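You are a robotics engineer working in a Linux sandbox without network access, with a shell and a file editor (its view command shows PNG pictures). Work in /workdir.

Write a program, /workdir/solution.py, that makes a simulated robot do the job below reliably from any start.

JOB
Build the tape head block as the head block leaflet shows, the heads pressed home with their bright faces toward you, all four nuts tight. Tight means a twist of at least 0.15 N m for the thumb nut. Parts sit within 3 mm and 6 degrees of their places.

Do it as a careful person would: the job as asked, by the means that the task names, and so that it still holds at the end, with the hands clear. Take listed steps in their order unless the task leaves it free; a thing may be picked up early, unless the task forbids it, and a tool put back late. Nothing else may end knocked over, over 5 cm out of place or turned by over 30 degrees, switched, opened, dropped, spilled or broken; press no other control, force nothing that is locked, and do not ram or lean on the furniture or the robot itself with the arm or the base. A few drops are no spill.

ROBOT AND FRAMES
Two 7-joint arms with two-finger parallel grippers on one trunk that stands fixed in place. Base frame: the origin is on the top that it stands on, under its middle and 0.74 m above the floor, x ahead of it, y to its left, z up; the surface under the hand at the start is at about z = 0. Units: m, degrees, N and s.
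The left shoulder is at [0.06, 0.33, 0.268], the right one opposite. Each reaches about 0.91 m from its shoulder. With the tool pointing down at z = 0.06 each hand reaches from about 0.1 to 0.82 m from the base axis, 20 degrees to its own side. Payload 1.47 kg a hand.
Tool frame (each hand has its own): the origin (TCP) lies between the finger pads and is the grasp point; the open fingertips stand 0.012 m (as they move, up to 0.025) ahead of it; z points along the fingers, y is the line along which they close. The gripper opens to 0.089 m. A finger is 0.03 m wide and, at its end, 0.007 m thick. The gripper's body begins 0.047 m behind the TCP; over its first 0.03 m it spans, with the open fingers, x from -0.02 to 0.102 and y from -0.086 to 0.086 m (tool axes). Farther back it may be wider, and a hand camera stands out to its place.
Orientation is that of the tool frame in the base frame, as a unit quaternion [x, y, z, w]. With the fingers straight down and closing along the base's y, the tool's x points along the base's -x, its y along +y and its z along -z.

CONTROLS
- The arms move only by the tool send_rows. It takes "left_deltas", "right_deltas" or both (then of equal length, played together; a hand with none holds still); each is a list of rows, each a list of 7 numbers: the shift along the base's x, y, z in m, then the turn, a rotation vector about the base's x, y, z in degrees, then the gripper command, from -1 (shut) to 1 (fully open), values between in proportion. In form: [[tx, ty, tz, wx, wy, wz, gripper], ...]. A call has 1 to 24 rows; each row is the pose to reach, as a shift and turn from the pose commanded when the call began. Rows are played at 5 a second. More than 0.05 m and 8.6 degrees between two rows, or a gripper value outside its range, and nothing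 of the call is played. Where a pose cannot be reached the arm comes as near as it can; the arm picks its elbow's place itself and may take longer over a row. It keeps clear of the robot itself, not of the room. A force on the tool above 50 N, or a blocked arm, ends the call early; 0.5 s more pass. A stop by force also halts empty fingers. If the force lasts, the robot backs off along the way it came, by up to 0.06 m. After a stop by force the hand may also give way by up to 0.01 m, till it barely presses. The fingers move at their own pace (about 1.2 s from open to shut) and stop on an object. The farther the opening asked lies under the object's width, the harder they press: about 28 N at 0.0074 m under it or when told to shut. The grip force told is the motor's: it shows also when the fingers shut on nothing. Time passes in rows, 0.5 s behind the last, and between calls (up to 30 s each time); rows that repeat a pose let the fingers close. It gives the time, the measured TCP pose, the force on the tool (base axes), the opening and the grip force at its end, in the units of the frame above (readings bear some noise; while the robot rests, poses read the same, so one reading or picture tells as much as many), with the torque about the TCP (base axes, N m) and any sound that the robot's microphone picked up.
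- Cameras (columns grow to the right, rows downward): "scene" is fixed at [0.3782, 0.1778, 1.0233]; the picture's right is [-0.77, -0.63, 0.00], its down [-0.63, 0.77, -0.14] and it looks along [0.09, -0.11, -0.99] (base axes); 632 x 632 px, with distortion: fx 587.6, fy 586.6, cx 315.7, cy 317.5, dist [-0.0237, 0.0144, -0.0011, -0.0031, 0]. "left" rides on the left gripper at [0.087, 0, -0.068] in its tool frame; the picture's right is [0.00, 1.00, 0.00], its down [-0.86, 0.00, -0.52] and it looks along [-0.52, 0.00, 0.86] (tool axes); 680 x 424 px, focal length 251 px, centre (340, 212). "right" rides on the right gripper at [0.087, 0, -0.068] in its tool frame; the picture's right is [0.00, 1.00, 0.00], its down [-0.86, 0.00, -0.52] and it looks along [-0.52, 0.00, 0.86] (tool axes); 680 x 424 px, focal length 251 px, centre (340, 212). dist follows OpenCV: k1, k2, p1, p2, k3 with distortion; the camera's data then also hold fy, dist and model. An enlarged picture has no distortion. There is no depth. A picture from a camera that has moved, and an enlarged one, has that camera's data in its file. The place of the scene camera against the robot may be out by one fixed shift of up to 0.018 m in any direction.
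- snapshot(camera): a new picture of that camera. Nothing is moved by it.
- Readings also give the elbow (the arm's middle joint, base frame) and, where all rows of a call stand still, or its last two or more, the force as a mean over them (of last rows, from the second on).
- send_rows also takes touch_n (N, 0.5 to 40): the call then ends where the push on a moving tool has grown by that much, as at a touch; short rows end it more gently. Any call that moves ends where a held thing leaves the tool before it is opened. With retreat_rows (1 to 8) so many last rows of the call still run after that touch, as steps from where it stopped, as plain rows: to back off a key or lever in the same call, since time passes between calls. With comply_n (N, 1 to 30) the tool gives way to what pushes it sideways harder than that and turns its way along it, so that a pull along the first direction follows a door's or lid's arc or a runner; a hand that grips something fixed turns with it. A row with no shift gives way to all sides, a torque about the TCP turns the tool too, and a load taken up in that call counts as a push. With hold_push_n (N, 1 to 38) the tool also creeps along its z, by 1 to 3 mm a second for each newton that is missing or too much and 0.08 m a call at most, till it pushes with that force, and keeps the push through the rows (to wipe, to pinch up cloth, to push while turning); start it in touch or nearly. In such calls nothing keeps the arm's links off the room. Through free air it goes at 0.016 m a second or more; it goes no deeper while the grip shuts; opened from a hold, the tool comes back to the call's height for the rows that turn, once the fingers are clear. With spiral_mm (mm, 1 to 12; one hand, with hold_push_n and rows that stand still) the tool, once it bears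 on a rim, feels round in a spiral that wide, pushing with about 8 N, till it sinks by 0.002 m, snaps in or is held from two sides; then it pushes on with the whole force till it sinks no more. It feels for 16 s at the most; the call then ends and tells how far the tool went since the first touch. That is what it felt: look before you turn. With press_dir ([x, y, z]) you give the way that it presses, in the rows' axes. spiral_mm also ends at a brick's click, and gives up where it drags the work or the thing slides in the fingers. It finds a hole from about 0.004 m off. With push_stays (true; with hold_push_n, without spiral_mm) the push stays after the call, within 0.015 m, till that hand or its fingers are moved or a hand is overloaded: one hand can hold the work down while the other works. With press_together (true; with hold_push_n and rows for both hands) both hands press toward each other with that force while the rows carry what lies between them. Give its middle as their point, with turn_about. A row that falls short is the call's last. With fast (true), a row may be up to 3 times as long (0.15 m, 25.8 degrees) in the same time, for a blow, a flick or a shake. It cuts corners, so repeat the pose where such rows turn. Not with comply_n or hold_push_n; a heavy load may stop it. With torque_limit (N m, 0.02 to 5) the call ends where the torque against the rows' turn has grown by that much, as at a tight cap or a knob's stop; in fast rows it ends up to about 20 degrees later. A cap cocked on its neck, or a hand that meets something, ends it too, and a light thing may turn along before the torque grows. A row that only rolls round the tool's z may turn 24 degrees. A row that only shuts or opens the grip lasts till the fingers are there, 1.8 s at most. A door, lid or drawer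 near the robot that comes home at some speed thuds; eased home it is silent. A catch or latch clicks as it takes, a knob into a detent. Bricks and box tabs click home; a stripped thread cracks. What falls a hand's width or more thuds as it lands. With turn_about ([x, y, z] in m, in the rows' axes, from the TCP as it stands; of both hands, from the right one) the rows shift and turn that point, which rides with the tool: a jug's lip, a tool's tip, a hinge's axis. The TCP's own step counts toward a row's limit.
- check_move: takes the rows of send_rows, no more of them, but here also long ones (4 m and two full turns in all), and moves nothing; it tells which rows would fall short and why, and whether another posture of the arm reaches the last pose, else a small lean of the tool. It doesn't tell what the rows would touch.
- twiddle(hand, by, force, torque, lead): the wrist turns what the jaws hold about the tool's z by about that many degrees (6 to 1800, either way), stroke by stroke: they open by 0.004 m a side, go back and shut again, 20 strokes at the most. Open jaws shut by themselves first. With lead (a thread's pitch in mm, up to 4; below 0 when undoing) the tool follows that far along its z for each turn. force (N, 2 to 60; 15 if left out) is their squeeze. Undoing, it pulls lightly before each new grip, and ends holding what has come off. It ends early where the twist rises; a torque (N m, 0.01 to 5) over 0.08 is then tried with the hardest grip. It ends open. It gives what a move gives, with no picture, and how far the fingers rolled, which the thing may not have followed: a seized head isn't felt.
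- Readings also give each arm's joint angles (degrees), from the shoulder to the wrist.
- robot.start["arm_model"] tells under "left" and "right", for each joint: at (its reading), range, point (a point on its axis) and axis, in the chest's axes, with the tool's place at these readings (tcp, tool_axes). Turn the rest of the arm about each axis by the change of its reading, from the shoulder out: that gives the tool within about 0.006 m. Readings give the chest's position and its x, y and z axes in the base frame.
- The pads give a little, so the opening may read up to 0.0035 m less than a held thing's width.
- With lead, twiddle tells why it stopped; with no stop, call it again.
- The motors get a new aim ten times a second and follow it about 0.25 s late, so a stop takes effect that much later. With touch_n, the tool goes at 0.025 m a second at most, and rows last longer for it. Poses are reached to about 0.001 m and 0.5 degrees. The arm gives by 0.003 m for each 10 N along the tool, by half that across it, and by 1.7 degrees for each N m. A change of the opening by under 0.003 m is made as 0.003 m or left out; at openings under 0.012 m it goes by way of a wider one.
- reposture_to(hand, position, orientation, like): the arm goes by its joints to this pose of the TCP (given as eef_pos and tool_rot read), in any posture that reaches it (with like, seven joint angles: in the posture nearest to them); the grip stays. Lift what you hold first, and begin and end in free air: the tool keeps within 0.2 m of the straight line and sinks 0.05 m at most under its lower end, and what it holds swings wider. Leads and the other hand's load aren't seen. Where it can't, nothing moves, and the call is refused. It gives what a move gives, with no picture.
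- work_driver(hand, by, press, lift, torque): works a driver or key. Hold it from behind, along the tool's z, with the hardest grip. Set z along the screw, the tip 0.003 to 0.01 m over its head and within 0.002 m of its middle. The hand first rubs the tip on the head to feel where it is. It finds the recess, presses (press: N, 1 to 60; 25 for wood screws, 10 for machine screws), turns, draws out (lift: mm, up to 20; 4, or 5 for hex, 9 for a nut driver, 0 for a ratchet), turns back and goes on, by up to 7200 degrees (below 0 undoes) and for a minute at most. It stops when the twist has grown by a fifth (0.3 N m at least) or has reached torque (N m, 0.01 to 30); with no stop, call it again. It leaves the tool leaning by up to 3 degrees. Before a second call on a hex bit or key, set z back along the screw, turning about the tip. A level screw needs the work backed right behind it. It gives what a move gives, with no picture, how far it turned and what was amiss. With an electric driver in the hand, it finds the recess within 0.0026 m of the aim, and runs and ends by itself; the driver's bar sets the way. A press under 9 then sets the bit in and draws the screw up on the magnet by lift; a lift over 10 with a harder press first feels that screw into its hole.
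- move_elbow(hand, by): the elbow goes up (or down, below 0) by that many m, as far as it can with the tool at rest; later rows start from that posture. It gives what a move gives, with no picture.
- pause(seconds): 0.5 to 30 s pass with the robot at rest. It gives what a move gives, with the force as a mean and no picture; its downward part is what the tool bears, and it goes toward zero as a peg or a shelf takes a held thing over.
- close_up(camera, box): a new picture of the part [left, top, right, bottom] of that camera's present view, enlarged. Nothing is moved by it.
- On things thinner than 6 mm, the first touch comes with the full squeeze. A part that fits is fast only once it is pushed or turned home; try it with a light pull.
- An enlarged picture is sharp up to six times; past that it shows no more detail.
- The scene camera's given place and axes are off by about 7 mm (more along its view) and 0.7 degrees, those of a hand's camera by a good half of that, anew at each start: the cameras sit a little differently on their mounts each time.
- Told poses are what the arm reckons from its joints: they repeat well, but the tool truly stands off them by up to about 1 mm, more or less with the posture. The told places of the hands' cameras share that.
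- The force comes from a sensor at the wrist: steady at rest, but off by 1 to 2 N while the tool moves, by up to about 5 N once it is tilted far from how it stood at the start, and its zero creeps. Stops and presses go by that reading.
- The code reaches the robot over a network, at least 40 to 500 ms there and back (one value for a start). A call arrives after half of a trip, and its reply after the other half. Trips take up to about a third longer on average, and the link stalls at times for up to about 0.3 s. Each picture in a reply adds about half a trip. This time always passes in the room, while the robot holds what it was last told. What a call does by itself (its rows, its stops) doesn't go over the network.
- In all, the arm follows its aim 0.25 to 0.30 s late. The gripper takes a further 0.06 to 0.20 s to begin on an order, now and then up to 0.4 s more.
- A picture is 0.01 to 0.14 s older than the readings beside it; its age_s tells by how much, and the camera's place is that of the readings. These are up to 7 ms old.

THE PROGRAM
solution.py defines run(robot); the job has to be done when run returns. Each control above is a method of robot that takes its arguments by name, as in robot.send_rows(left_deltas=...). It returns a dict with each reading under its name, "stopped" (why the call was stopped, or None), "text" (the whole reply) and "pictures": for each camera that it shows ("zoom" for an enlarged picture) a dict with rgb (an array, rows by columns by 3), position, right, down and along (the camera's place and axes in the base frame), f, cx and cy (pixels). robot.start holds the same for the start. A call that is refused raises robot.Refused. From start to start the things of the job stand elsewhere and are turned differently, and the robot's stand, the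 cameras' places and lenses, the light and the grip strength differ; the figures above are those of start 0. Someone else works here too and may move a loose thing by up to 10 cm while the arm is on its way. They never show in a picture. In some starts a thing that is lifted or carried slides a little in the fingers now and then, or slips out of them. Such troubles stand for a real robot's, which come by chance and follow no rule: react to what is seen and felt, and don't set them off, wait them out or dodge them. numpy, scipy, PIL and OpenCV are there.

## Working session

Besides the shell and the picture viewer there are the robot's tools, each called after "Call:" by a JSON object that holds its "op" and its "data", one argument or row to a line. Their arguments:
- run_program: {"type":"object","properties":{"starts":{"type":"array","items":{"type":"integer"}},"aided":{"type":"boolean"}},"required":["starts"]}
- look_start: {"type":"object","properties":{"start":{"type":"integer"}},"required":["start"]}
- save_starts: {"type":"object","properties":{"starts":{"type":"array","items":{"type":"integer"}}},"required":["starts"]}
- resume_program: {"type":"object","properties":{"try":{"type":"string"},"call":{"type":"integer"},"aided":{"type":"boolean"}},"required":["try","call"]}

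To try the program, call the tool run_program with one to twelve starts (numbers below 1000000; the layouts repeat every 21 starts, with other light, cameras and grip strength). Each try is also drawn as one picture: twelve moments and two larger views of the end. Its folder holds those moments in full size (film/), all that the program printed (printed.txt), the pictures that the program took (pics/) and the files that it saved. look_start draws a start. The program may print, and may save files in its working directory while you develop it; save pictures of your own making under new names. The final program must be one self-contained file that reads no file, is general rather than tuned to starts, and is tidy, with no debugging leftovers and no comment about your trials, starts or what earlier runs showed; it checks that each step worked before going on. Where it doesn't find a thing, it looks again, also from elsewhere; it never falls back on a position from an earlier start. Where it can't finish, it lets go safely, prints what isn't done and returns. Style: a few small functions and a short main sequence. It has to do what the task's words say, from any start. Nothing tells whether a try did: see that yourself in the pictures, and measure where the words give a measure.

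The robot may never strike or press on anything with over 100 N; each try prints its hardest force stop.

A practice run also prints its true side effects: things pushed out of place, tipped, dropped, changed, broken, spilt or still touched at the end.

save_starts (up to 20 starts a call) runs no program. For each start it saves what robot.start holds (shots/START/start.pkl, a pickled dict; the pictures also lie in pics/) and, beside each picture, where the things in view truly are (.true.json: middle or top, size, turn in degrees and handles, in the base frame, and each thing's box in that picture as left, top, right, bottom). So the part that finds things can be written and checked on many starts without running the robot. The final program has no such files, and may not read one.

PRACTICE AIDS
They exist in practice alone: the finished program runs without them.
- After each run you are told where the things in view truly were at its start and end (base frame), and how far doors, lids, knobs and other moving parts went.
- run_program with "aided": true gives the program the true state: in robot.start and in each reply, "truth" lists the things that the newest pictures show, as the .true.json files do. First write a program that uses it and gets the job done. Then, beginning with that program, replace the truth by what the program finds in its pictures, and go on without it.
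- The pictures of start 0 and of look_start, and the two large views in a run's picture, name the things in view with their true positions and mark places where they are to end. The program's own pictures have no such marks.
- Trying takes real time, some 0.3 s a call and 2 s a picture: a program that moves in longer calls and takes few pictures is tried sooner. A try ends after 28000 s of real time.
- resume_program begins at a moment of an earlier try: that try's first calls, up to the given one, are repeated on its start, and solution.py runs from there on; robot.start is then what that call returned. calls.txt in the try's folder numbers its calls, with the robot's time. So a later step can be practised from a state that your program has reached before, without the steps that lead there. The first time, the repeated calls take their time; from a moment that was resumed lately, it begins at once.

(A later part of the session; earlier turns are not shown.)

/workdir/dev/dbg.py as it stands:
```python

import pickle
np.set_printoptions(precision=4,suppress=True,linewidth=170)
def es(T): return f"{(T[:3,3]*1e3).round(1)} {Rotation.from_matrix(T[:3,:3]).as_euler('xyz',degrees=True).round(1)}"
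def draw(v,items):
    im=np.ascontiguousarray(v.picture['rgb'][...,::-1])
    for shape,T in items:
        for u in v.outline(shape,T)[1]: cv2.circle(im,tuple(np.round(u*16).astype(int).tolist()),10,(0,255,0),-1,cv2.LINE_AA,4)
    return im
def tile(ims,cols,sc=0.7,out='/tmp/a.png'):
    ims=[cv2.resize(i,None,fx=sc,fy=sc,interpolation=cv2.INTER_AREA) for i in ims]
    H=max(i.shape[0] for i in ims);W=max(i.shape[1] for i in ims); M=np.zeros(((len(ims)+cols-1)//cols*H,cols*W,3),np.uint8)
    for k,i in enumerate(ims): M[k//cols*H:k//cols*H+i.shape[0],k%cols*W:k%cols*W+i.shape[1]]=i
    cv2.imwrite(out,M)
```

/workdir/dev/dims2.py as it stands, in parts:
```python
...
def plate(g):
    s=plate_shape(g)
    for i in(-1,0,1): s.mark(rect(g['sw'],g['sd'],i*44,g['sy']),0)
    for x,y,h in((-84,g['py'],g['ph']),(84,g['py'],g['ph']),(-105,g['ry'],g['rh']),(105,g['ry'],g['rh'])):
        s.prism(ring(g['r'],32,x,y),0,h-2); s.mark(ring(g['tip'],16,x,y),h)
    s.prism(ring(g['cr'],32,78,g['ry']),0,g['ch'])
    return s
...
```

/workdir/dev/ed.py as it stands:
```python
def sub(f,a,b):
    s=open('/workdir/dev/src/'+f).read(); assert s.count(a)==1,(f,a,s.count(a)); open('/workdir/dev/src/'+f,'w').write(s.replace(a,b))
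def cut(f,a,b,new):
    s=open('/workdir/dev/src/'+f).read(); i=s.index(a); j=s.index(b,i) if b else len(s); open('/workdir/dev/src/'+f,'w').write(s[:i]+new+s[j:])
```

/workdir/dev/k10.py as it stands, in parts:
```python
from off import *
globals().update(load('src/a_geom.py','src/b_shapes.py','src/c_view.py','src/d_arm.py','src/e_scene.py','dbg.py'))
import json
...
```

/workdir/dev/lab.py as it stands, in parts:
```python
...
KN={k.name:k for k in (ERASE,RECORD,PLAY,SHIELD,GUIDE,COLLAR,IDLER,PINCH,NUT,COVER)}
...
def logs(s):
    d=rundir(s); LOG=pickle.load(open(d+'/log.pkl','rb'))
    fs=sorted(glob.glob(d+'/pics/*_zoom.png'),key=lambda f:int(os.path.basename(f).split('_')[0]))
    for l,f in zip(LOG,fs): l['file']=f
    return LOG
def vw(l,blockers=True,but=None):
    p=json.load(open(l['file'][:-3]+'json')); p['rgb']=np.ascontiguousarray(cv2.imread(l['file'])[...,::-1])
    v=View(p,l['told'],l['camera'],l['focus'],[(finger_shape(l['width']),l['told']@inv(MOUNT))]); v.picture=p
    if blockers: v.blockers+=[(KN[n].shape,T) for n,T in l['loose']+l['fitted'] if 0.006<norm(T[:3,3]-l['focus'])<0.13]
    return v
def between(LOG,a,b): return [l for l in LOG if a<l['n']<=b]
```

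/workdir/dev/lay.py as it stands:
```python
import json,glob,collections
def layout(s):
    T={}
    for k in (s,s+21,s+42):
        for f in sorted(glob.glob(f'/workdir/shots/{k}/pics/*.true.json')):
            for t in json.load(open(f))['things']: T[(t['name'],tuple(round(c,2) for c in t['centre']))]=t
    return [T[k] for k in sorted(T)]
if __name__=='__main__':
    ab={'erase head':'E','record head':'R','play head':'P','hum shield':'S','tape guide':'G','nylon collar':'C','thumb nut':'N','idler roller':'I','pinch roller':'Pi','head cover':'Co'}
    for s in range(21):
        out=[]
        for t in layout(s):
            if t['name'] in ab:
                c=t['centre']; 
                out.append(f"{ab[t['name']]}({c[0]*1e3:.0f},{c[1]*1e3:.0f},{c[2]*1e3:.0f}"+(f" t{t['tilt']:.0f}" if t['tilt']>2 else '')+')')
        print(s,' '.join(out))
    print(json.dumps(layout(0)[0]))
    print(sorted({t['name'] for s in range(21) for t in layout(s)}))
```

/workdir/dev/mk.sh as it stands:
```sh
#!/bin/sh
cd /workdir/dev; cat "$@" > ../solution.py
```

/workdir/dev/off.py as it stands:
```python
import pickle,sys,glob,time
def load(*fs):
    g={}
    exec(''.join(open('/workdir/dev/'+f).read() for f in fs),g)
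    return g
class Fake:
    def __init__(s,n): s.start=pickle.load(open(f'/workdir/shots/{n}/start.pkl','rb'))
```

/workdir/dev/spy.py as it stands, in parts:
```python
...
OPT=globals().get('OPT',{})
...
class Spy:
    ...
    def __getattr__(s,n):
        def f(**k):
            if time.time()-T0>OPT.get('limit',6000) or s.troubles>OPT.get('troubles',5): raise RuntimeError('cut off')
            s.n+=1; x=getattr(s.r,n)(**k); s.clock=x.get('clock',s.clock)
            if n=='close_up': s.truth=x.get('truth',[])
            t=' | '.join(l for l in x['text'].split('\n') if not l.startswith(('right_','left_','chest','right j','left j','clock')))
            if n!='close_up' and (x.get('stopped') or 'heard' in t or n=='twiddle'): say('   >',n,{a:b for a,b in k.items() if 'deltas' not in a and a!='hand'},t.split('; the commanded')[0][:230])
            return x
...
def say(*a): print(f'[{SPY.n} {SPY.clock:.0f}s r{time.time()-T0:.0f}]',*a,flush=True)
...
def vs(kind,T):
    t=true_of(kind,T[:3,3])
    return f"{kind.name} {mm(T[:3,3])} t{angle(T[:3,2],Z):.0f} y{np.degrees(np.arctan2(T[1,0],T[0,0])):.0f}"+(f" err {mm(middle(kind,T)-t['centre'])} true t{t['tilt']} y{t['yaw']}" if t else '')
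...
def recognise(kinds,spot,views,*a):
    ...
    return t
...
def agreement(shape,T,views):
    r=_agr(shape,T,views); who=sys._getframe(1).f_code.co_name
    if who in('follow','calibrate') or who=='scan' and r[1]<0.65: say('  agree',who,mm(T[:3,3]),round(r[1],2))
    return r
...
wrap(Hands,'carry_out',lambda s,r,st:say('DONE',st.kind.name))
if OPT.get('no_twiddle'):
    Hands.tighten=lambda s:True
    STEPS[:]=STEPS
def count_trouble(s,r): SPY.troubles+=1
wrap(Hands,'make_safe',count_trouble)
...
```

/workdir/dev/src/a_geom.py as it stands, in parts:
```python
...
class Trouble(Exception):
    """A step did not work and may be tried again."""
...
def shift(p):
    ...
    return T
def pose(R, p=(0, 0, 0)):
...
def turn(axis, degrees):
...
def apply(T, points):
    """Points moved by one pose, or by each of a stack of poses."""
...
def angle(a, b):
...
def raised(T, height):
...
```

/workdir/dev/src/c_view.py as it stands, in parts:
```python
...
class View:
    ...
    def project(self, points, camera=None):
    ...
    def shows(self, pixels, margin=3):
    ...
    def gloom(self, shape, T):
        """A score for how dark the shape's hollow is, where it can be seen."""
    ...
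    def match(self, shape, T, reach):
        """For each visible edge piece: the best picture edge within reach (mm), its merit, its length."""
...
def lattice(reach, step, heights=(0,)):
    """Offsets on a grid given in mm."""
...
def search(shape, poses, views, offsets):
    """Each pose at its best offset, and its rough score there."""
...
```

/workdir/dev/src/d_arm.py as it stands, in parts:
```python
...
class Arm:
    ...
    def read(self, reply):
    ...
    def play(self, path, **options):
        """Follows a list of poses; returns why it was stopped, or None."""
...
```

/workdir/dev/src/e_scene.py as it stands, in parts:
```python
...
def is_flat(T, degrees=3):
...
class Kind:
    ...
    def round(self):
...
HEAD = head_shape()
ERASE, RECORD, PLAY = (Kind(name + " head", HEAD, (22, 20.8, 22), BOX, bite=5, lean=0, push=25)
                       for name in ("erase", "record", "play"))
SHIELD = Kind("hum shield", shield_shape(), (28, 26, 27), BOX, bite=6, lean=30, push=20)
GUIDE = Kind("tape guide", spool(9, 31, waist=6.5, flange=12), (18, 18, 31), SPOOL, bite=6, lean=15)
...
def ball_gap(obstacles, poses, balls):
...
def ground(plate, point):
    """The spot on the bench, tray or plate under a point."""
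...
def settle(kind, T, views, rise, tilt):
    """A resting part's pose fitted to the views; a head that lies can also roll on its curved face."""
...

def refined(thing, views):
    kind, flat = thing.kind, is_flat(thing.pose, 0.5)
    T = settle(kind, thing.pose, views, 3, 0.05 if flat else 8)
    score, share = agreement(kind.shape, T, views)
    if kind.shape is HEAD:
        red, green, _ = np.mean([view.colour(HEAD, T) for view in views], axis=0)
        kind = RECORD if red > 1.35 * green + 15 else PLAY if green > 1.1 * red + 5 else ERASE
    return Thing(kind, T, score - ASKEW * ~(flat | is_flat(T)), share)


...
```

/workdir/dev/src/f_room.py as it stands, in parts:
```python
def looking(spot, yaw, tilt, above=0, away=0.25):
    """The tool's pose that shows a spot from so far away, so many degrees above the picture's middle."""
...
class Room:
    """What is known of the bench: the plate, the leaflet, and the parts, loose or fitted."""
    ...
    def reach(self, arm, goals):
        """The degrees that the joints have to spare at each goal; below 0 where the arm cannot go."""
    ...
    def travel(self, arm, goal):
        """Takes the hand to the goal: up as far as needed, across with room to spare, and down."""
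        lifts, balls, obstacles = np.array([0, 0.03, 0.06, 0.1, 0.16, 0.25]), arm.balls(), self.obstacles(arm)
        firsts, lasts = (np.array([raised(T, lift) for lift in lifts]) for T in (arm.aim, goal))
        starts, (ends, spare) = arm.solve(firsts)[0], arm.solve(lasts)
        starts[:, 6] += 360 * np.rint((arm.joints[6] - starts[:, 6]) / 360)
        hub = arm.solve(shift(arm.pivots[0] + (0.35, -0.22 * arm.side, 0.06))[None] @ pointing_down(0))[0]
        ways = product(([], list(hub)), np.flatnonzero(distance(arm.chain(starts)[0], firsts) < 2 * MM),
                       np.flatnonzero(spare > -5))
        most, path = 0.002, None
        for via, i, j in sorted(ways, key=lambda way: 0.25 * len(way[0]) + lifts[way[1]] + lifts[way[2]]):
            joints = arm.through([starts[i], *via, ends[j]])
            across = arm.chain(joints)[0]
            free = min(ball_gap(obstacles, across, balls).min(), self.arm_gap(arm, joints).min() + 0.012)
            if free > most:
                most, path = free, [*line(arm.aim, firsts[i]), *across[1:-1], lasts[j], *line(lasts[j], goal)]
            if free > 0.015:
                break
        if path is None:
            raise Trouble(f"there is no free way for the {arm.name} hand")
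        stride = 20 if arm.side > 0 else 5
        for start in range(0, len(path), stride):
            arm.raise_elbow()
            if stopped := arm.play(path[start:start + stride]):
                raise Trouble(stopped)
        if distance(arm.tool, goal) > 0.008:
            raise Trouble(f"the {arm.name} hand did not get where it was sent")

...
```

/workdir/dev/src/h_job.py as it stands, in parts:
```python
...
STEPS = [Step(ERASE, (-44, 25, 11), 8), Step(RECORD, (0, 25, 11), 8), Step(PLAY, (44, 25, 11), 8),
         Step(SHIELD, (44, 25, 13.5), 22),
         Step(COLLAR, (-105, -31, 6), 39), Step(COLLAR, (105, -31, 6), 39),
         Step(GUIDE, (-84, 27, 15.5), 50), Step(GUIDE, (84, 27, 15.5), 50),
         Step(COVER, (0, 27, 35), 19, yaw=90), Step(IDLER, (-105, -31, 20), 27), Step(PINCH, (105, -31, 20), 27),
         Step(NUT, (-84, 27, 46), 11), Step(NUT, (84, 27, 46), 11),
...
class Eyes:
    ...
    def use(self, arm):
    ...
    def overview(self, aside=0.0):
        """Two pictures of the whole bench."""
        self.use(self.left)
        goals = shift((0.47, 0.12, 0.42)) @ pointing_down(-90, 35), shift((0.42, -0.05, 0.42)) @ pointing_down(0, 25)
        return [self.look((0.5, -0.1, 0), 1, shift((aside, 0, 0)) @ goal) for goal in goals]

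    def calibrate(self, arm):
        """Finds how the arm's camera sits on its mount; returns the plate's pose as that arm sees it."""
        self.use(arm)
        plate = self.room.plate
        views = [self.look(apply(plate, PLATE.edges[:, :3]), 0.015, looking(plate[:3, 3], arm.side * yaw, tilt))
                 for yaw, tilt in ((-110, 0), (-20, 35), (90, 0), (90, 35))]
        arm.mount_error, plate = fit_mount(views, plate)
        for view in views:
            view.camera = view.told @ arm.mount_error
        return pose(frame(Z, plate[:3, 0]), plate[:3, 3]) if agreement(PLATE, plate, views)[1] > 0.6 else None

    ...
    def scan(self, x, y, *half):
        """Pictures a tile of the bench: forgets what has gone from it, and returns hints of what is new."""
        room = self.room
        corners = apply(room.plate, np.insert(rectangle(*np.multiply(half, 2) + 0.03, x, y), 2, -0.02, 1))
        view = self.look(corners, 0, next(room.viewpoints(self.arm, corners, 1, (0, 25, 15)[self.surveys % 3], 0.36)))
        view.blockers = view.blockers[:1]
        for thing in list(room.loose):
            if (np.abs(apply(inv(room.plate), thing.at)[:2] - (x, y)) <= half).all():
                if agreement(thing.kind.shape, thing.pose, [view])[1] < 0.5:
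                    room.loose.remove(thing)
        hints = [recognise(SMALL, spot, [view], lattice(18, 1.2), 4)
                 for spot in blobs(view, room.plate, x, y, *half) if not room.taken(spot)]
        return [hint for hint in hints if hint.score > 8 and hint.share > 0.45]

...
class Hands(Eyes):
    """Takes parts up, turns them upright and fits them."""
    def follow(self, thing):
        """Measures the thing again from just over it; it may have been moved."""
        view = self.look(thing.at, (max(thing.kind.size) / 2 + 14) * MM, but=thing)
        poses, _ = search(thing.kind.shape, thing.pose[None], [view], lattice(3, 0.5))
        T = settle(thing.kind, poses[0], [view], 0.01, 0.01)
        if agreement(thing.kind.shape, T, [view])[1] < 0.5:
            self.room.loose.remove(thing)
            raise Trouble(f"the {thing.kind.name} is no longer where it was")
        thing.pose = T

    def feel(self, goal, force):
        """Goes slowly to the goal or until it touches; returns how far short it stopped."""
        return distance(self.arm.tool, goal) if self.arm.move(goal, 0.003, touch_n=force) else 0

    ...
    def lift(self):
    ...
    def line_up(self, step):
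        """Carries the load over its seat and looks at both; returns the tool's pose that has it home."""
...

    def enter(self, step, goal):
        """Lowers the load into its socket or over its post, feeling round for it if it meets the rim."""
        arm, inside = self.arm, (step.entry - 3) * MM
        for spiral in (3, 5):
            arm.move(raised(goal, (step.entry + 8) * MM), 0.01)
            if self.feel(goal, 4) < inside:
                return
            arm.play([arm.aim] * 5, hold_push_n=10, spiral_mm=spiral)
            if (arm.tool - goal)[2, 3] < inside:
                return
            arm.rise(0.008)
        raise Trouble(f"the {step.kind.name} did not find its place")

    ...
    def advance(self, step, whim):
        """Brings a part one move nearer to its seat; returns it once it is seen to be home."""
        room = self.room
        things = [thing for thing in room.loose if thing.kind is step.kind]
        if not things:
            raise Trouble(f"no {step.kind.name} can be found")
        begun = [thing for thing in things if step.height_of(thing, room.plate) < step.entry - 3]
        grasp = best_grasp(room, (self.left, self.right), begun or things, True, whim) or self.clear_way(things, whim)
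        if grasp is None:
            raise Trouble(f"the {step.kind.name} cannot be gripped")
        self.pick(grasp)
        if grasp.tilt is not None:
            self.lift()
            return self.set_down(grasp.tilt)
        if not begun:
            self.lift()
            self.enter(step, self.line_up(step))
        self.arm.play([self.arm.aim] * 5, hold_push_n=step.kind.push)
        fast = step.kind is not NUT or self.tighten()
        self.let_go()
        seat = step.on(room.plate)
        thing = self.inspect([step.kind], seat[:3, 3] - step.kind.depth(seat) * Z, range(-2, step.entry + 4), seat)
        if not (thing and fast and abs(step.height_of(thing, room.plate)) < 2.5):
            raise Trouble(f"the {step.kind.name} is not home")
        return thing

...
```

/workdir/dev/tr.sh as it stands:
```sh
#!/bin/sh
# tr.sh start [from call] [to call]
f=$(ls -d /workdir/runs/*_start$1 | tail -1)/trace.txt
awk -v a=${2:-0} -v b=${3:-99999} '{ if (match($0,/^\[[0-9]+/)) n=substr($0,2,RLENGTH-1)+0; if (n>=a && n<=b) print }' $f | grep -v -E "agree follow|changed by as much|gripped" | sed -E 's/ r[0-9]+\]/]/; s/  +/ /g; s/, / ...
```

```bash
cd /workdir; dev/tr.sh 203 384 600 170 | head -40; dev/tr.sh 201 356 470 170 | head -40;  for s in 189 190 191 192 193 198 220 200 201 202 203 204; do dev/tr.sh $s | grep -E "lined|went" | head -3 | cut -c1-120; done
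```

```text
[389 987s] lined [0.3,0.3] slide 0.0 true ([0.2,-1.6,1.1],0)
[391 990s] short 9.0
[392 1005s] > {'hold_push_n': 10,'spiral_mm': 3} went: [0.0004,0.0004,-0.0024] |  sank
[395 1008s] short 7.8
[396 1017s] > {'hold_push_n': 10,'spiral_mm': 5} went: [-0.0041,0.0001,0.0009] |  sank
Trying again: the erase head did not find its place.
[401 1031s] short 4.5
[412 1052s] see erase head [567.6,164.8,19.1] t0 y-61 err [0.6,-0.2,0.1] true t0 y-60.0 72 0.82
[424 1105s] agree scan [825.6,41.7,19.7] 0.56
[431 1120s] see thumb nut [775.4,-188.7,20.8] t90 y180 err [-11.6,-52.7,3.8] true t0 y-24.0 8 0.48
[442 1151s] see tape guide [499.2,-216.2,8.7] t90 y170 err [-0.8,-0.2,-0.3] true t90 y180.0 7 0.47
[449 1170s] see thumb nut [809.3,-189.3,18.1] t90 y179 err [22.3,-53.3,1.1] true t0 y-24.0 12 0.51
[458 1199s] see nylon collar [641.1,32.6,34.6] t90 y37 err [-75.9,169.6,18.6] true t0 y164.0 -6 0.32
[465 1216s] see erase head [637.6,49.3,10.7] t90 y0 err [70.6,-111.7,-4.3] true t0 y-60.0 14 0.48
[473 1236s] see nylon collar [81.5,-28.4,14.6] t90 y96 err [-148.5,-18.4,-1.4] true t0 y180.0 -5 0.34
[479 1253s] agree scan [567.6,164.8,19.1] 0.14
[488 1283s] agree scan [825.6,41.7,19.7] 0.42
[500 1312s] see play head [825.7,40.6,19.6] t90 y-94 err [2.6,0.4,-0.4] true t90 y-94.0 61 0.76
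[508 1329s] see erase head [765.4,-192.1,20.0] t0 y0 err [198.4,-357.1,1.0] true t0 y-60.0 7 0.45
[516 1347s] see thumb nut [808.2,-189.5,17.4] t90 y179 err [21.2,-53.5,0.4] true t0 y-24.0 11 0.50
[525 1375s] see nylon collar [756.8,53.0,24.9] t90 y2 err [39.8,190.0,8.9] true t0 y164.0 -5 0.34
[536 1402s] see nylon collar [703.5,63.0,22.6] t90 y-1 err [-13.5,200.0,6.6] true t0 y164.0 -8 0.31
[544 1426s] see erase head [634.6,58.0,22.1] t90 y-87 err [71.6,-106.9,7.1] true t0 y-60.0 -5 0.37
[556 1458s] see thumb nut [453.9,-210.3,10.6] t45 y14 err [1.9,-0.3,-0.4] true t45 y-101.0 39 0.85
[562 1475s] see nylon collar [89.4,9.7,25.7] t90 y85 err [-140.6,19.7,9.7] true t0 y180.0 -8 0.29
[574 1505s] see nylon collar [487.6,43.7,36.0] t90 y144 err [257.6,53.7,20.0] true t0 y180.0 4 0.44
[574 1505s] stock missing ['erase head'] 14
Trying again: no erase head can be found.
[583 1530s] see erase head [567.6,164.6,19.2] t0 y-62 err [0.6,-0.4,0.2] true t0 y-60.0 61 0.75
[583 1530s] stock missing [] 15
[583 1530s] PICK erase head left cost -3.2 w22/22 tilt 0 camz -0.00 s -0 d 5.0 put None
[585 1543s] follow erase head [567.7,164.4,19.2] t0 y-60 err [0.7,-0.6,0.2] true t0 y-60.0
[592 1556s] lined [-0.2,0.9] slide 0.0 true ([0.3,1.7,0.2],0)
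[594 1560s] short 6.3
[595 1577s] entered [-0.5,0.3,3.1]
[596 1578s] > {'hold_push_n': 25} heard: snap
[596 1578s] pushed [-0.3,0.1,-1.1]
Trying again: the left hand did not get where it was sent.
[356 974s] see erase head [549.8,222.9,11.3] t90 y-98 err [0.8,-0.7,0.3] true t90 y-104.0 25 0.55
Trying again: the erase head is not where it was set down.
[367 1000s] see erase head [550.5,223.4,10.4] t90 y-105 err [1.4,-0.6,-0.6] true t90 y-104.0 39 0.62
[369 1007s] agree scan [283.3,48.9,17.9] 0.47
[369 1007s] agree scan [189.0,42.6,23.8] 0.57
[369 1007s] agree scan [191.3,-66.8,17.6] 0.54
[374 1024s] agree scan [694.2,-75.9,18.3] 0.59
[377 1041s] agree scan [790.6,-145.8,18.5] 0.39
[377 1041s] agree scan [861.6,-102.5,15.3] 0.37
[377 1041s] agree scan [744.3,-180.3,13.3] 0.39
[386 1071s] see pinch roller [283.4,48.8,18.1] t0 y34 err [-0.6,-0.2,0.1] true t0 y42.0 47 0.58
[393 1089s] see idler roller [860.7,-102.2,17.1] t0 y119 err [-0.3,-1.2,-0.9] true t0 y-120.0 119 0.95
[402 1109s] see record head [789.5,-145.2,18.4] t90 y167 err [-0.4,-1.1,-1.6] true t90 y168.0 40 0.64
[412 1137s] see thumb nut [740.5,-121.6,16.8] t0 y60 err [0.5,-0.6,-0.2] true t0 y12.0 20 0.56
[425 1168s] see nylon collar [744.4,-181.0,12.3] t0 y95 err [0.4,-3.0,-3.7] true t0 y-174.0 43 0.83
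[425 1168s] stock missing [] 15
[425 1168s] PICK erase head left cost 6.4 w22/22 tilt 60 camz 0.87 s -8 d 5.0 put -30
[429 1182s] follow erase head [548.4,224.1,10.4] t90 y-105 err [-0.8,0.1,-0.6] true t90 y-104.0
[436 1199s] short 4.1
[445 1215s] see erase head [548.1,222.0,20.9] t0 y-105 err [0.1,-2.0,1.9] true t0 y-105.0 36 0.61
[445 1215s] PICK erase head left cost -3.5 w22/22 tilt 0 camz 0.00 s -0 d 5.0 put None
[447 1222s] follow erase head [547.9,223.8,20.9] t0 y-105 err [-0.1,-0.2,1.9] true t0 y-105.0
[453 1233s] lined [2.1,1.4] slide 0.0 true ([-0.9,-0.4,1.8],1)
[455 1237s] short 7.8
[456 1246s] > {'hold_push_n': 10,'spiral_mm': 3} went: [-0.0042,-0.0001,-0.0002] |  sank
[459 1250s] short 7.1
[460 1266s] > {'hold_push_n': 10,'spiral_mm': 5} went: [-0.0013,0.0012,-0.007] | heard: snap |  sank
[460 1266s] entered [-2.1,0.9,-0.1]
[461 1268s] pushed [-2.2,-1.6,-6.4]
Trying again: the left hand did not get where it was sent.
[331 884s] lined [-0.7,-0.0] slide 0.0 true ([-1.2,-1.0,-0.2],0)
[334 898s] > {'hold_push_n': 10,'spiral_mm': 3} went: [-0.0001,-0.0002,-0.0059] | heard: snap |  sank
[271 731s] lined [-0.7,-0.7] slide 0.0 true ([1.2,-1.0,-0.5],0)
[274 745s] > {'hold_push_n': 10,'spiral_mm': 3} went: [-0.0019,0.0011,-0.0059] | heard: snap |  sank
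[298 896s] lined [0.1,-0.1] slide 0.0 true ([2.2,0.2,0.2],0)
[301 915s] > {'hold_push_n': 10,'spiral_mm': 3} went: [-0.0027,0.0007,-0.0068] | heard: snap |  sank
[338 845s] lined [-0.9,0.9] slide 0.0 true ([-0.3,-1.6,-0.8],0)
[341 861s] > {'hold_push_n': 10,'spiral_mm': 3} went: [0.0,-0.0001,-0.0059] | heard: snap |  sank
[265 726s] lined [-0.2,1.1] slide 0.0 true ([-1.4,-0.8,0.0],0)
[268 744s] > {'hold_push_n': 10,'spiral_mm': 3} went: [-0.0018,0.001,-0.006] | heard: snap |  sank
[397 1005s] lined [0.1,0.6] slide 0.0 true ([0.3,-0.8,0.2],0)
[400 1015s] > {'hold_push_n': 10,'spiral_mm': 3} went: [-0.0014,0.0019,-0.0027] |  sank
[339 971s] lined [0.1,-1.9] slide 0.0 true ([-0.6,-0.3,-1.2],1)
[342 987s] > {'hold_push_n': 10,'spiral_mm': 3} went: [0.0009,-0.0005,-0.0023] |  sank
[453 1233s] lined [2.1,1.4] slide 0.0 true ([-0.9,-0.4,1.8],1)
[456 1246s] > {'hold_push_n': 10,'spiral_mm': 3} went: [-0.0042,-0.0001,-0.0002] |  sank
[460 1266s] > {'hold_push_n': 10,'spiral_mm': 5} went: [-0.0013,0.0012,-0.007] | heard: snap |  sank
[442 1157s] lined [-0.6,-2.6] slide 0.0 true ([0.3,-1.0,0.2],0)
[445 1173s] > {'hold_push_n': 10,'spiral_mm': 3} went: [-0.0008,0.0013,-0.0059] | heard: snap |  sank
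[389 987s] lined [0.3,0.3] slide 0.0 true ([0.2,-1.6,1.1],0)
[392 1005s] > {'hold_push_n': 10,'spiral_mm': 3} went: [0.0004,0.0004,-0.0024] |  sank
[396 1017s] > {'hold_push_n': 10,'spiral_mm': 5} went: [-0.0041,0.0001,0.0009] |  sank
[317 857s] lined [-0.8,-1.0] slide 0.0 true ([1.3,1.4,-0.6],0)
[320 874s] > {'hold_push_n': 10,'spiral_mm': 3} went: [0.0005,0.0,-0.0061] | heard: snap |  sankawk: fatal: cannot open file `/workdir/runs/020_start189/trace.txt' for reading: No such file or directory
```

```bash
cd /workdir/dev; cat > /tmp/t1.py <<'E'
from lab import *
ims=[]
for s,n in ((203,479),(203,488),(201,369),(201,377)):
    l=[l for l in between(logs(f'/workdir/runs/019_start{s}'),n-1,n)][-1]
    v=vw(l,False); ims.append(draw(v,[(KN[k].shape,T) for k,T in l['loose'] if v.shows(v.project(T[:3,3]))]))
    print(l['by'],es(l['told']))
tile(ims,2,1)
E
./py /tmp/t1.py
```

```text
scan [646.6 410.9 316.9] [148.9  -0.1   0. ]
scan [690.1 -56.3 358.4] [179.   -0.1 -89.7]
scan [385.7 -54.3 318.3] [148.8  -0.2 -90.2]
scan [650.3 -59.2 321.9] [-166.2    0.2  -90.1]
```

View /tmp/a.png

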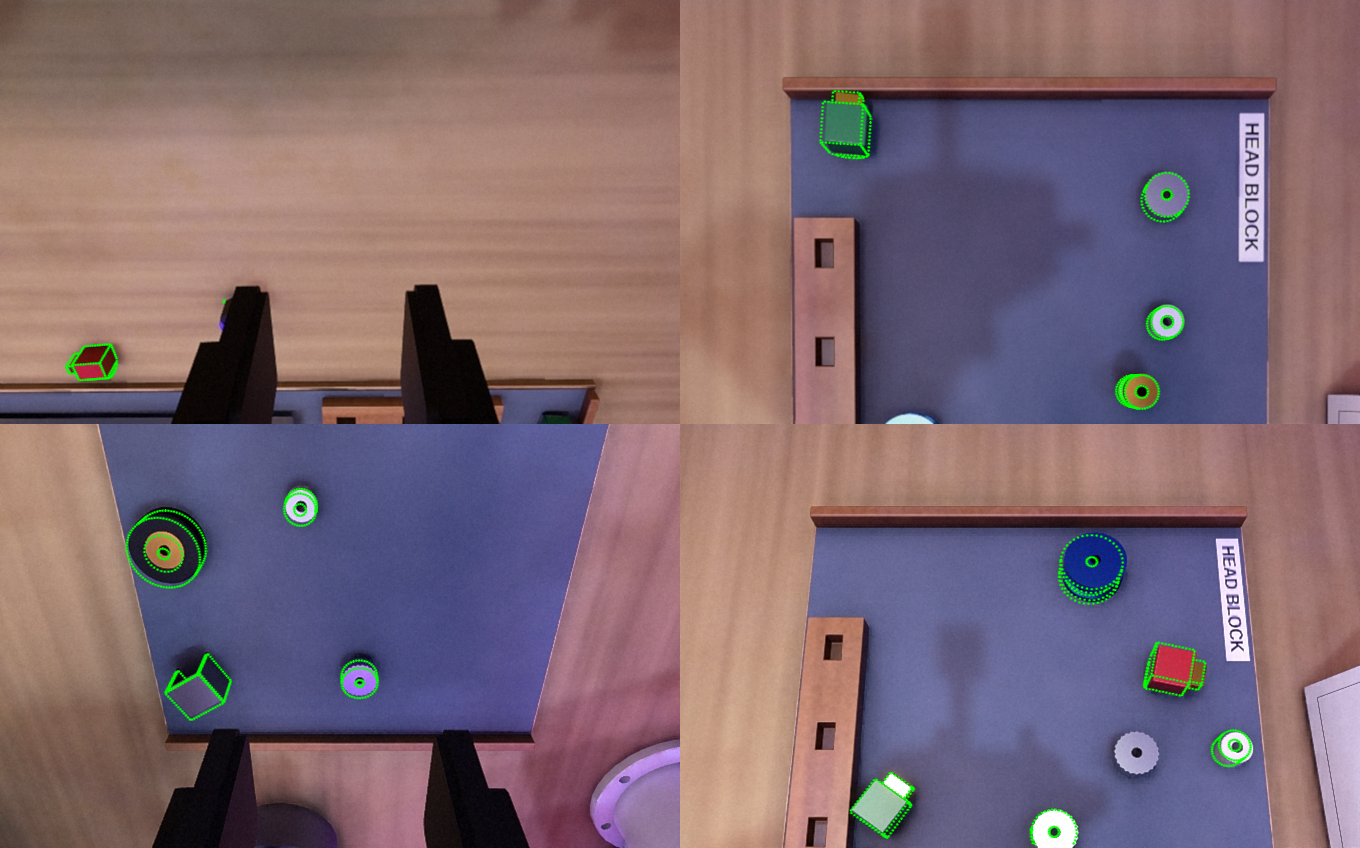

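```bash
cd /workdir; for s in 189 190 191 192 193 198 220 200 201 202 203 204; do grep -h -E " kit |agree calibrate" runs/019_start$s/trace.txt | sed -E 's/^\[[^]]*\]//; s/  +/ /g' | tr '\n' ';'; grep -h " see " runs/019_start$s/trace.txt | awk '$NF>0.6' | grep -o "err \[[^]]*\]" | tr -d 'er[],' | awk '{if($1*$1+$2*$2<50){n++;for(i=1;i<4;i++){s[i]+=$i;q[i]+=$i*$i}}} END{printf " n=%d",n; for(i=1;i<4;i++) printf " %.1f±%.1f",s[i]/n,sqrt(q[i]/n-(s[i]/n)^2); print ""}'; done; dev/tr.sh 201 0 335 120 | grep " see "
```

```text
 agree calibrate [464.1, -4.9, 29.3] 0.99; agree calibrate [464.9, -5.3, 29.5] 0.99; kit [464.1 -4.9 29.3] [ 0. 0. 179.6] [ 456.7 -236.8 2.7] [ 0. 0. 179.6] [-0.8, 0.4, -0.2]; n=17 -1.0±0.1 0.2±0.4 -0.7±0.5
 agree calibrate [464.3, -6.4, 29.5] 0.99; agree calibrate [464.3, -5.1, 29.7] 0.99; kit [464.3 -6.4 29.5] [ 0. 0. 180.] [ 528.7 -244.6 2.1] [ -0. -0. -179.9] [0.1, -1.3, -0.1]; n=18 -0.5±0.5 -0.8±0.6 -0.1±0.5
 agree calibrate [464.5, -3.6, 28.5] 0.98; agree calibrate [466.2, -5.8, 29.4] 0.99; kit [464.5 -3.6 28.5] [ 0. 0. 179.9] [ 453.7 -233.2 -1.1] [ 0. -0. -178.3] [-1.7, 2.2, -0.9]; n=17 -0.5±0.2 1.4±0.3 -1.3±0.3
 agree calibrate [465.1, -4.2, 28.9] 0.99; agree calibrate [465.9, -4.9, 30.1] 0.99; kit [465.1 -4.2 28.9] [ 0. 0. 179.9] [ 482.1 -242.3 0.3] [ 0. -0. 178.9] [-0.8, 0.7, -1.1]; n=16 0.0±0.4 0.9±0.2 -0.9±0.3
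 agree calibrate [467.0, -5.1, 29.0] 0.99; agree calibrate [464.4, -5.7, 29.9] 0.99; kit [467. -5.1 29. ] [ 0. 0. 179.5] [ 430.8 -249.1 2.5] [ 0. 0. 179.5] [2.7, 0.6, -0.9]; n=16 1.8±0.3 -0.4±0.4 -0.3±0.4
 agree calibrate [465.7, -5.0, 29.3] 0.98; agree calibrate [465.4, -6.3, 29.9] 0.99; kit [465.7 -5. 29.3] [ 0. 0. -179.8] [ 464.8 -235.9 0.1] [ 0. -0. -178.8] [0.2, 1.4, -0.5]; n=17 0.6±0.3 0.4±0.2 -0.8±0.5
 agree calibrate [465.7, -5.6, 29.0] 0.99; agree calibrate [465.8, -6.4, 30.3] 0.99; kit [465.7 -5.6 29. ] [ 0. 0. 180.] [ 436.4 -247.2 0.9] [ -0. 0. -179.4] [-0.2, 0.7, -1.4]; n=18 0.6±0.4 -0.2±0.4 -0.6±0.4
 agree calibrate [464.2, -5.8, 28.8] 0.98; agree calibrate [465.2, -6.9, 29.9] 0.99; kit [464.2 -5.8 28.8] [ 0. 0. -179.4] [ 472.8 -246.7 1.3] [ -0. 0. -178.6] [-1.0, 1.1, -1.1]; n=16 -0.5±0.3 -0.9±0.7 -1.3±0.6
 agree calibrate [514.6, -6.4, 30.1] 0.99; agree calibrate [514.0, -5.3, 29.2] 0.99; kit [514.6 -6.4 30.1] [ 0. 0. 179.6] [ 578.1 -243.3 0.2] [ -0. -0. -178.] [0.6, -1.1, 0.9]; n=21 -0.2±0.7 -1.4±0.7 -0.6±1.6
 agree calibrate [463.6, -4.7, 29.7] 0.99; agree calibrate [464.6, -5.3, 29.6] 0.99; kit [463.6 -4.7 29.7] [ 0. 0. -179.2] [ 451.1 -237.6 1.2] [ -0. 0. -178.6] [-1.0, 0.6, 0.1]; n=24 -1.6±0.4 0.5±0.5 -0.3±0.4
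 agree calibrate [466.7, -6.0, 29.7] 0.99; agree calibrate [464.2, -6.2, 30.5] 0.98; kit [466.7 -6. 29.7] [ 0. 0. -179.9] [ 466.2 -239. 0.4] [ 0. -0. -179.6] [2.5, 0.3, -0.8]; n=20 1.6±0.5 -0.4±0.5 -0.4±0.5
 agree calibrate [463.3, -5.9, 29.1] 0.99; agree calibrate [465.2, -4.6, 30.4] 0.99; kit [463.3 -5.9 29.1] [ 0. 0. 179.9] [ 472.2 -245.6 -1.7] [ -0. -0. -179.1] [-1.9, -1.2, -1.2]; n=18 -1.6±0.4 -0.6±0.5 -0.8±0.4
[70 141s] see head cover [515.4,-126.4,26.5] t0 y89 err [0.4,-1.4,-0.5] true t0 y180.0 338 0.81
[88 221s] see pinch roller [283.3,48.9,17.9] t0 y123 err [-0.7,-0.1,-0.1] true t0 y42.0 54 0.61
[95 238s] see idler roller [861.8,-102.4,15.5] t0 y-1 err [0.8,-1.4,-2.5] true t0 y-120.0 49 0.63
[104 262s] see hum shield [189.0,42.6,23.8] t0 y121 err [0.0,-0.4,-0.2] true t0 y121.0 78 0.77
[111 279s] see record head [790.6,-145.8,18.5] t90 y167 err [-0.3,-1.7,-2.5] true t90 y168.0 60 0.75
[119 304s] see nylon collar [483.1,-178.9,19.0] t90 y33 err [175.1,-147.9,3.0] true t0 y-107.0 -3 0.36
[128 332s] see tape guide [380.5,-197.6,26.2] t0 y84 err [-1.5,-1.6,0.2] true t0 y174.0 58 0.74
[138 360s] see erase head [806.1,12.3,19.9] t90 y37 err [-1.3,-1.5,-0.1] true t90 y37.0 28 0.56
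[147 387s] see thumb nut [191.2,-68.0,17.8] t0 y24 err [-0.8,-2.0,0.8] true t0 y22.0 36 0.70
[155 411s] see thumb nut [740.7,-121.4,17.0] t0 y144 err [0.7,-0.4,0.0] true t0 y12.0 18 0.55
[165 443s] see play head [708.0,18.6,20.8] t90 y-124 err [-0.7,-1.6,0.8] true t90 y-125.0 43 0.64
[174 469s] see thumb nut [694.2,-75.9,18.3] t0 y144 err [-0.8,-0.9,1.3] true t0 y180.0 38 0.72
[182 491s] see thumb nut [618.9,-187.3,17.7] t0 y-1 err [-0.1,-2.3,0.7] true t0 y42.0 34 0.69
[192 518s] see nylon collar [744.4,-180.4,13.1] t0 y96 err [0.4,-2.4,-2.9] true t0 y-174.0 47 0.87
[200 542s] see nylon collar [307.2,-31.6,16.5] t0 y72 err [-0.8,-0.6,0.5] true t0 y-107.0 31 0.71
[210 570s] see nylon collar [695.5,55.1,27.0] t90 y-2 err [-48.5,233.1,11.0] true t0 y-174.0 -4 0.35
[218 595s] see nylon collar [792.3,38.6,38.9] t0 y144 err [48.3,216.6,22.9] true t0 y-174.0 -3 0.37
[226 612s] see thumb nut [825.9,-190.2,18.8] t90 y180 err [85.9,-69.2,1.8] true t0 y12.0 10 0.49
[252 691s] see idler roller [861.6,-102.5,15.3] t0 y119 err [0.6,-1.5,-2.7] true t0 y-120.0 56 0.66
[261 719s] see tape guide [467.5,-179.6,26.8] t0 y97 err [-1.5,-0.6,0.8] true t0 y171.0 58 0.74
[270 743s] see thumb nut [740.3,-121.3,16.9] t0 y61 err [0.3,-0.3,-0.1] true t0 y12.0 15 0.53
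[279 770s] see thumb nut [191.3,-66.8,17.6] t0 y60 err [-0.7,-0.8,0.6] true t0 y22.0 34 0.68
[287 794s] see thumb nut [740.5,-121.4,17.0] t0 y-0 err [0.5,-0.4,0.0] true t0 y12.0 15 0.53
[300 825s] see nylon collar [744.3,-180.3,13.3] t0 y95 err [0.3,-2.3,-2.7] true t0 y-174.0 49 0.88
[308 845s] see nylon collar [811.7,-191.2,10.9] t90 y0 err [67.7,-13.2,-5.1] true t0 y-174.0 7 0.49
[316 862s] see thumb nut [866.5,-190.1,19.7] t90 y179 err [126.5,-69.1,2.7] true t0 y12.0 11 0.50
[325 887s] see record head [686.9,47.8,12.4] t90 y-1 err [-102.0,199.8,-7.6] true t90 y168.0 11 0.46
[334 921s] see nylon collar [747.8,53.5,31.8] t90 y95 err [3.8,231.5,15.8] true t0 y-174.0 -4 0.35
```

```bash
cd /workdir/dev; cat > /tmp/t1.py <<'E'
from lab import *
ims=[]
for s,n in ((201,155),(201,270),(201,95),(201,138)):
    L=[l for l in between(logs(f'/workdir/runs/019_start{s}'),n-14,n) if l['by']=='inspect'][-3:]
    V=[vw(l) for l in L]
    t=recognise(SMALL,ground(L[0]['plate'],L[0]['focus']),V,lattice(14,1.5,range(-10,13,2)),16)
    print(t.kind.name,es(t.pose),t.score,t.share,[np.round(agreement(t.kind.shape,t.pose,[v]),2) for v in V],[round(angle(v.eye-t.at,Z)) for v in V])
    ims+=[draw(v,[(t.kind.shape,t.pose)] if i else []) for i,v in enumerate(V)]
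tile(ims,3,0.6)
E
./py /tmp/t1.py
```

```text
thumb nut [ 740.7 -121.4   17. ] [  0.    0.  143.9] 17.726843472430094 0.5467818247457262 [array([0.89, 0.4 ]), array([1.31, 0.41]), array([50.99,  0.81])] [45, 45, 30]
thumb nut [ 740.3 -121.3   16.9] [-0.   0.  60.6] 15.486598565534882 0.5280555337368231 [array([-2.66,  0.37]), array([-4.85,  0.36]), array([53.97,  0.84])] [45, 45, 30]
idler roller [ 861.8 -102.4   15.5] [-0.   0.  -1.3] 48.96662827579175 0.6255893379616639 [array([49.34,  0.62]), array([41.9 ,  0.59]), array([55.66,  0.66])] [30, 30, 30]
erase head [806.1  12.3  19.9] [90.   0.2 36.8] 28.357627675930157 0.5601650891030048 [array([24.26,  0.54]), array([3.95, 0.42]), array([56.87,  0.74])] [45, 45, 30]
```

View /tmp/a.png

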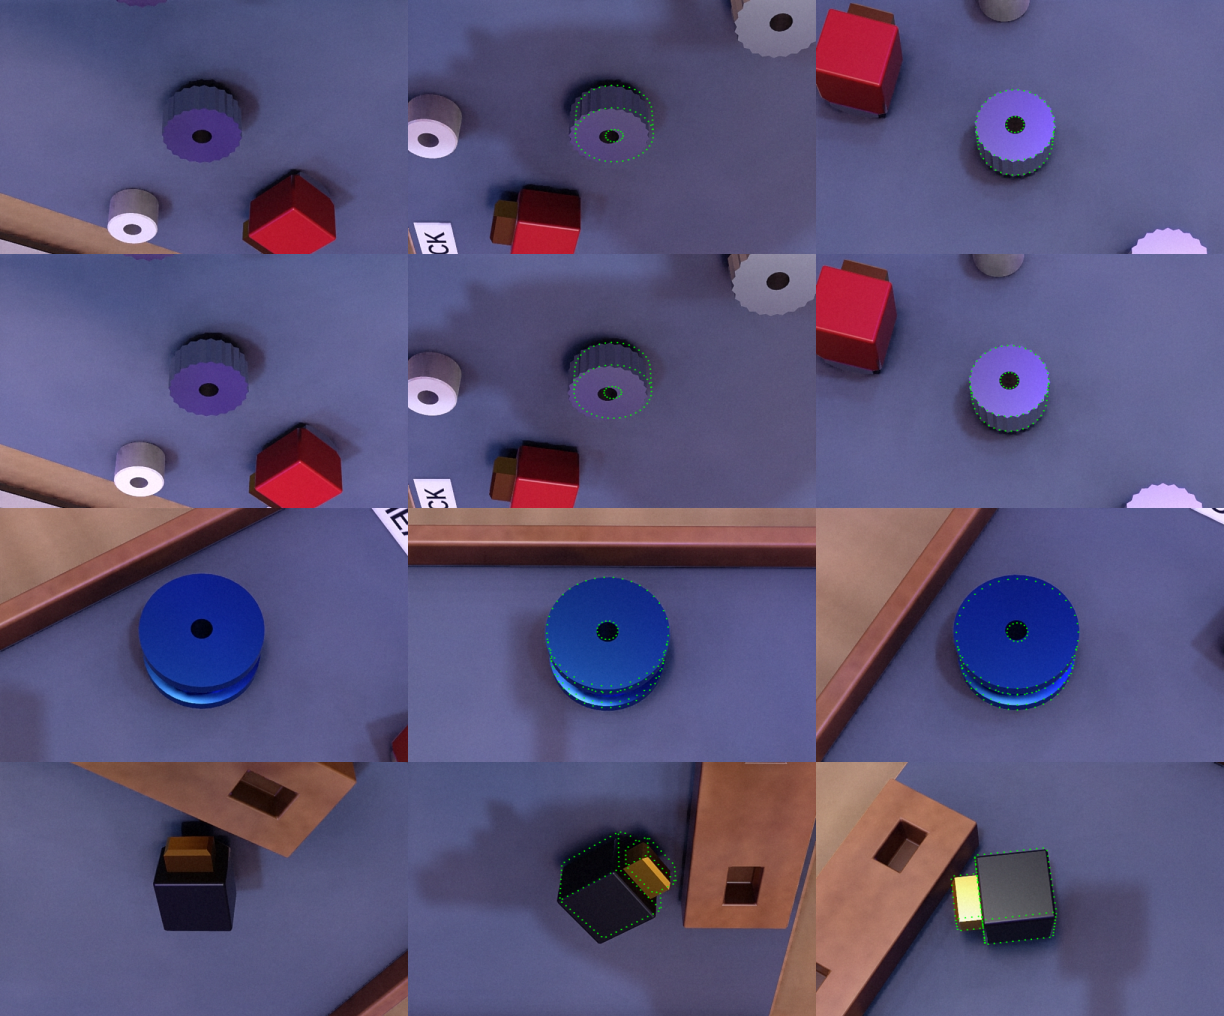

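```bash
cd /workdir/dev; ./py - <<'E'
from ed import *
sub('h_job.py','''            if self.feel(goal, 4) < inside:
                return
            arm.play([arm.aim] * 5, hold_push_n=10, spiral_mm=spiral)
''','''            if self.feel(goal, 4) < inside:
                return self.press(step)
            arm.play([arm.aim] * 5, hold_push_n=step.kind.push, spiral_mm=spiral)
''')
sub('h_job.py','''    def enter(self, step, goal):''','''    def press(self, step):
        """Pushes the load down its socket or post until it takes the force; the arm gives 0.4 mm to the newton."""
        self.feel(raised(self.arm.aim, -(step.entry + 0.4 * step.kind.push) * MM), step.kind.push)

    def enter(self, step, goal):''')
sub('h_job.py','''        if not begun:
            self.lift()
            self.enter(step, self.line_up(step))
        self.arm.play([self.arm.aim] * 5, hold_push_n=step.kind.push)
''','''        if begun:
            self.press(step)
        else:
            self.lift()
            self.enter(step, self.line_up(step))
''')
sub('e_scene.py','bite=5, lean=0, push=25)','bite=5, lean=0, push=20)')
sub('e_scene.py','BOX, bite=6, lean=30, push=20)','BOX, bite=6, lean=30, push=15)')
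sub('f_room.py','''        lifts, balls, obstacles = np.array([0, 0.03''','''        arm.aim = arm.tool.copy()
        lifts, balls, obstacles = np.array([0, 0.03''')
sub('h_job.py','''        self.use(self.left)
        near = []''','''        self.use(self.left).opening = FULL_WIDTH
        near = []''')
sub('h_job.py','''            if (np.abs(apply(inv(room.plate), thing.at)[:2] - (x, y)) <= half).all():
                if agreement(thing.kind.shape, thing.pose, [view])[1] < 0.5:
                    room.loose.remove(thing)
''','''            if (np.abs(apply(inv(room.plate), thing.at)[:2] - (x, y)) <= half).all() and not thing.follow(view):
                room.loose.remove(thing)
''')
cut('h_job.py','''        poses, _ = search(thing.kind.shape, thing.pose[None], [view], lattice(3, 0.5))''','''    def feel(''','''        T = refind(thing, view)
        if T is None:
            self.room.loose.remove(thing)
            raise Trouble(f"the {thing.kind.name} is no longer where it was")
        thing.pose = T

''')
sub('h_job.py','and not thing.follow(view):','and refind(thing, view) is None:')
sub('e_scene.py','''def refined(thing, views):''','''def refind(thing, view):
    """The thing's pose in a new view, or None if it is no longer there."""
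    poses, _ = search(thing.kind.shape, thing.pose[None], [view], lattice(3.5, 0.5))
    T = settle(thing.kind, poses[0], [view], 0.01, 0.01)
    return T if agreement(thing.kind.shape, T, [view])[1] > 0.5 else None


def refined(thing, views):''')
sub('h_job.py','((-110, 0), (-20, 35), (90, 0), (90, 35))]','((-110, -15), (-110, 45), (-20, 15), (90, -15), (90, 45))]')
s=open('spy.py').read()
s=s.replace("if who in('follow','calibrate') or who=='scan' and r[1]<0.65:","if who=='calibrate' or who=='refind' and r[1]<0.62:")
s=s.replace("t.split('; the commanded')[0][:230])","t.split('; the commanded')[0][:230],'F',np.round(x.get('left_ft_force',0)).tolist())")
s=s.replace('''if OPT.get('no_twiddle'):
    Hands.tighten=lambda s:True
    STEPS[:]=STEPS
''','''_ref=refined
def refined(thing,views):
    t=_ref(thing,views)
    if sys._getframe(1).f_code.co_name=='inspect': say('  seat',vs(t.kind,t.pose),f'{t.score:.0f} {t.share:.2f}')
    return t
_co=Hands.carry_out
def carry(s,st):
    if [i for i,x in enumerate(STEPS) if x is st][0] not in OPT.get('skip',()): _co(s,st)
Hands.carry_out=carry
''')
open('spy.py','w').write(s)
E
cat > /tmp/t2.py <<'E'
# reachability of the calibration views
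from lab import *
for n in (0,12,3):
  for name,side in (('left',1),('right',-1)):
    arm=Arm(Fake(n),name,side); room=Room(); room.plate=shift((0.515 if n==12 else 0.465,-0.005,0.03))@turn(Z,180)
    for lx in (0.43,0.58):
        room.leaflet=shift((lx,-0.233,0))@turn(Z,180)
        G_=np.array([looking(room.plate[:3,3],side*y,t) for y,t in ((-110, -15), (-110, 45), (-20, 15), (90, -15), (90, 45),(-110,0),(-20,35),(90,0),(90,35),(-20,45),(-110,35))])
        print(n,name,room.reach(arm,G_).round(),(ball_gap(room.obstacles(arm),G_,arm.balls())*1e3).round())
E
./py /tmp/t2.py
```

```text
0 left [ 59.  38.  46.  40. -90.  64.  24.  37.  19.  21.  50.] [50. 50. 50. 50. 50. 50. 50. 50. 50. 50. 50.]
0 left [ 59.  38.  46.  40. -90.  64.  24.  37.  19.  21.  50.] [50. 50. 50. 50. 50. 50. 50. 50. 50. 50. 50.]
0 right [ 61.  38.  44.  40. -12.  62.  22.  38.  19.  20.  49.] [50. 50. 50. 50. 50. 50. 50. 50. 50. 50. 50.]
0 right [ 61.  38.  44.  40. -12.  62.  22.  38.  19.  20.  49.] [50. 50. 50. 50. 50. 50. 50. 50. 50. 50. 50.]
12 left [ 49.  40.  54.  51. -90.  61.  30.  40.   6.  29.  50.] [50. 50. 50. 50. 50. 50. 50. 50. 50. 50. 50.]
12 left [ 49.  40.  54.  51. -90.  61.  30.  40.   6.  29.  50.] [50. 50. 50. 50. 50. 50. 50. 50. 50. 50. 50.]
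12 right [ 51.  40.  53.  50. -90.  63.  29.  41.  13.  28.  50.] [50. 50. 50. 50. 50. 50. 50. 50. 50. 50. 50.]
12 right [ 51.  40.  53.  50. -90.  63.  29.  41.  13.  28.  50.] [50. 50. 50. 50. 50. 50. 50. 50. 50. 50. 50.]
3 left [ 59.  38.  46.  41. -90.  64.  24.  37.  19.  21.  50.] [50. 50. 50. 50. 50. 50. 50. 50. 50. 50. 50.]
3 left [ 59.  38.  46.  41. -90.  64.  24.  37.  19.  21.  50.] [50. 50. 50. 50. 50. 50. 50. 50. 50. 50. 50.]
3 right [ 61.  38.  44.  40. -11.  62.  22.  38.  19.  20.  49.] [50. 50. 50. 50. 50. 50. 50. 50. 50. 50. 50.]
3 right [ 61.  38.  44.  40. -11.  62.  22.  38.  19.  20.  49.] [50. 50. 50. 50. 50. 50. 50. 50. 50. 50. 50.]
```

```bash
cd /workdir/dev; ./py - <<'E'
from ed import *
sub('h_job.py','((-110, -15), (-110, 45), (-20, 15), (90, -15), (90, 45))]','((-110, -15), (-110, 45), (-20, 25), (90, -15), (90, 25))]')
E
echo "OPT=dict(skip=(0,1,2,3,12,14),limit=4200,troubles=5)" > opt.py; ./mk.sh src/*.py dbg.py opt.py spy.py; ./py -m pyflakes ../solution.py 2>&1 | head
cat > /tmp/ev.py <<'E'
# true and false inspections under several tolerances
from lab import *
import sys
out=[]
for d in sorted(glob.glob('/workdir/runs/019_start*'))[int(sys.argv[1])::2]:
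    LOG=logs(d); L=[l for l in LOG if l['by']=='inspect']
    for i in range(0,len(L)-2,3):
        tr=L[i:i+3]
        if norm(tr[0]['focus']-tr[2]['focus'])>1e-6 or i==0: continue
        V=[vw(l) for l in tr]
        t=recognise(SMALL,ground(tr[0]['plate'],tr[0]['focus']),V,lattice(14,1.5,range(-10,13,2)),16)
        ts=[x for l in tr for x in l['truth'] if x['name']==t.kind.name]
        mid=apply(t.pose,[0,0,-0.004]) if t.kind.shape is HEAD else t.at
        e=min([norm(mid-x['centre']) for x in ts]+[1])*1e3
        res=[]
        for spread,reaches in ((0.5,(0.8,0.5)),(1,(1.5,0.8,0.5)),(1.5,(2,1.2,0.8,0.5))):
            poses=[fit(t.kind.shape,t.pose,[v],(spread,)*3+(0.2,)*3,reaches) for v in V]
            m,le=np.hstack([v.match(t.kind.shape,o,0.5)[3:] for v,o in zip(V,poses)])
            res+=[((m-CHANCE)@le+sum(v.gloom(t.kind.shape,t.pose) for v in V))/3,m@le/(le.sum()+1)]
        print(d[-3:],tr[2]['n'],t.kind.name.replace(' ','_'),round(e,1),int(is_flat(t.pose)),*np.round(res,2),flush=True)
E
nohup ./py /tmp/ev.py 0 > /tmp/ev0.txt 2>&1 &
nohup ./py /tmp/ev.py 1 > /tmp/ev1.txt 2>&1 &
sleep 20; cat /tmp/ev0.txt
```

```text
python3.13: No module named pyflakes
189 89 pinch_roller 1.5 1 88.43 0.74 90.69 0.75 94.94 0.76
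189 99 idler_roller 1.0 1 133.12 0.93 133.06 0.93 133.11 0.93
189 113 erase_head 2.0 0 55.96 0.73 60.22 0.75 59.08 0.74
```

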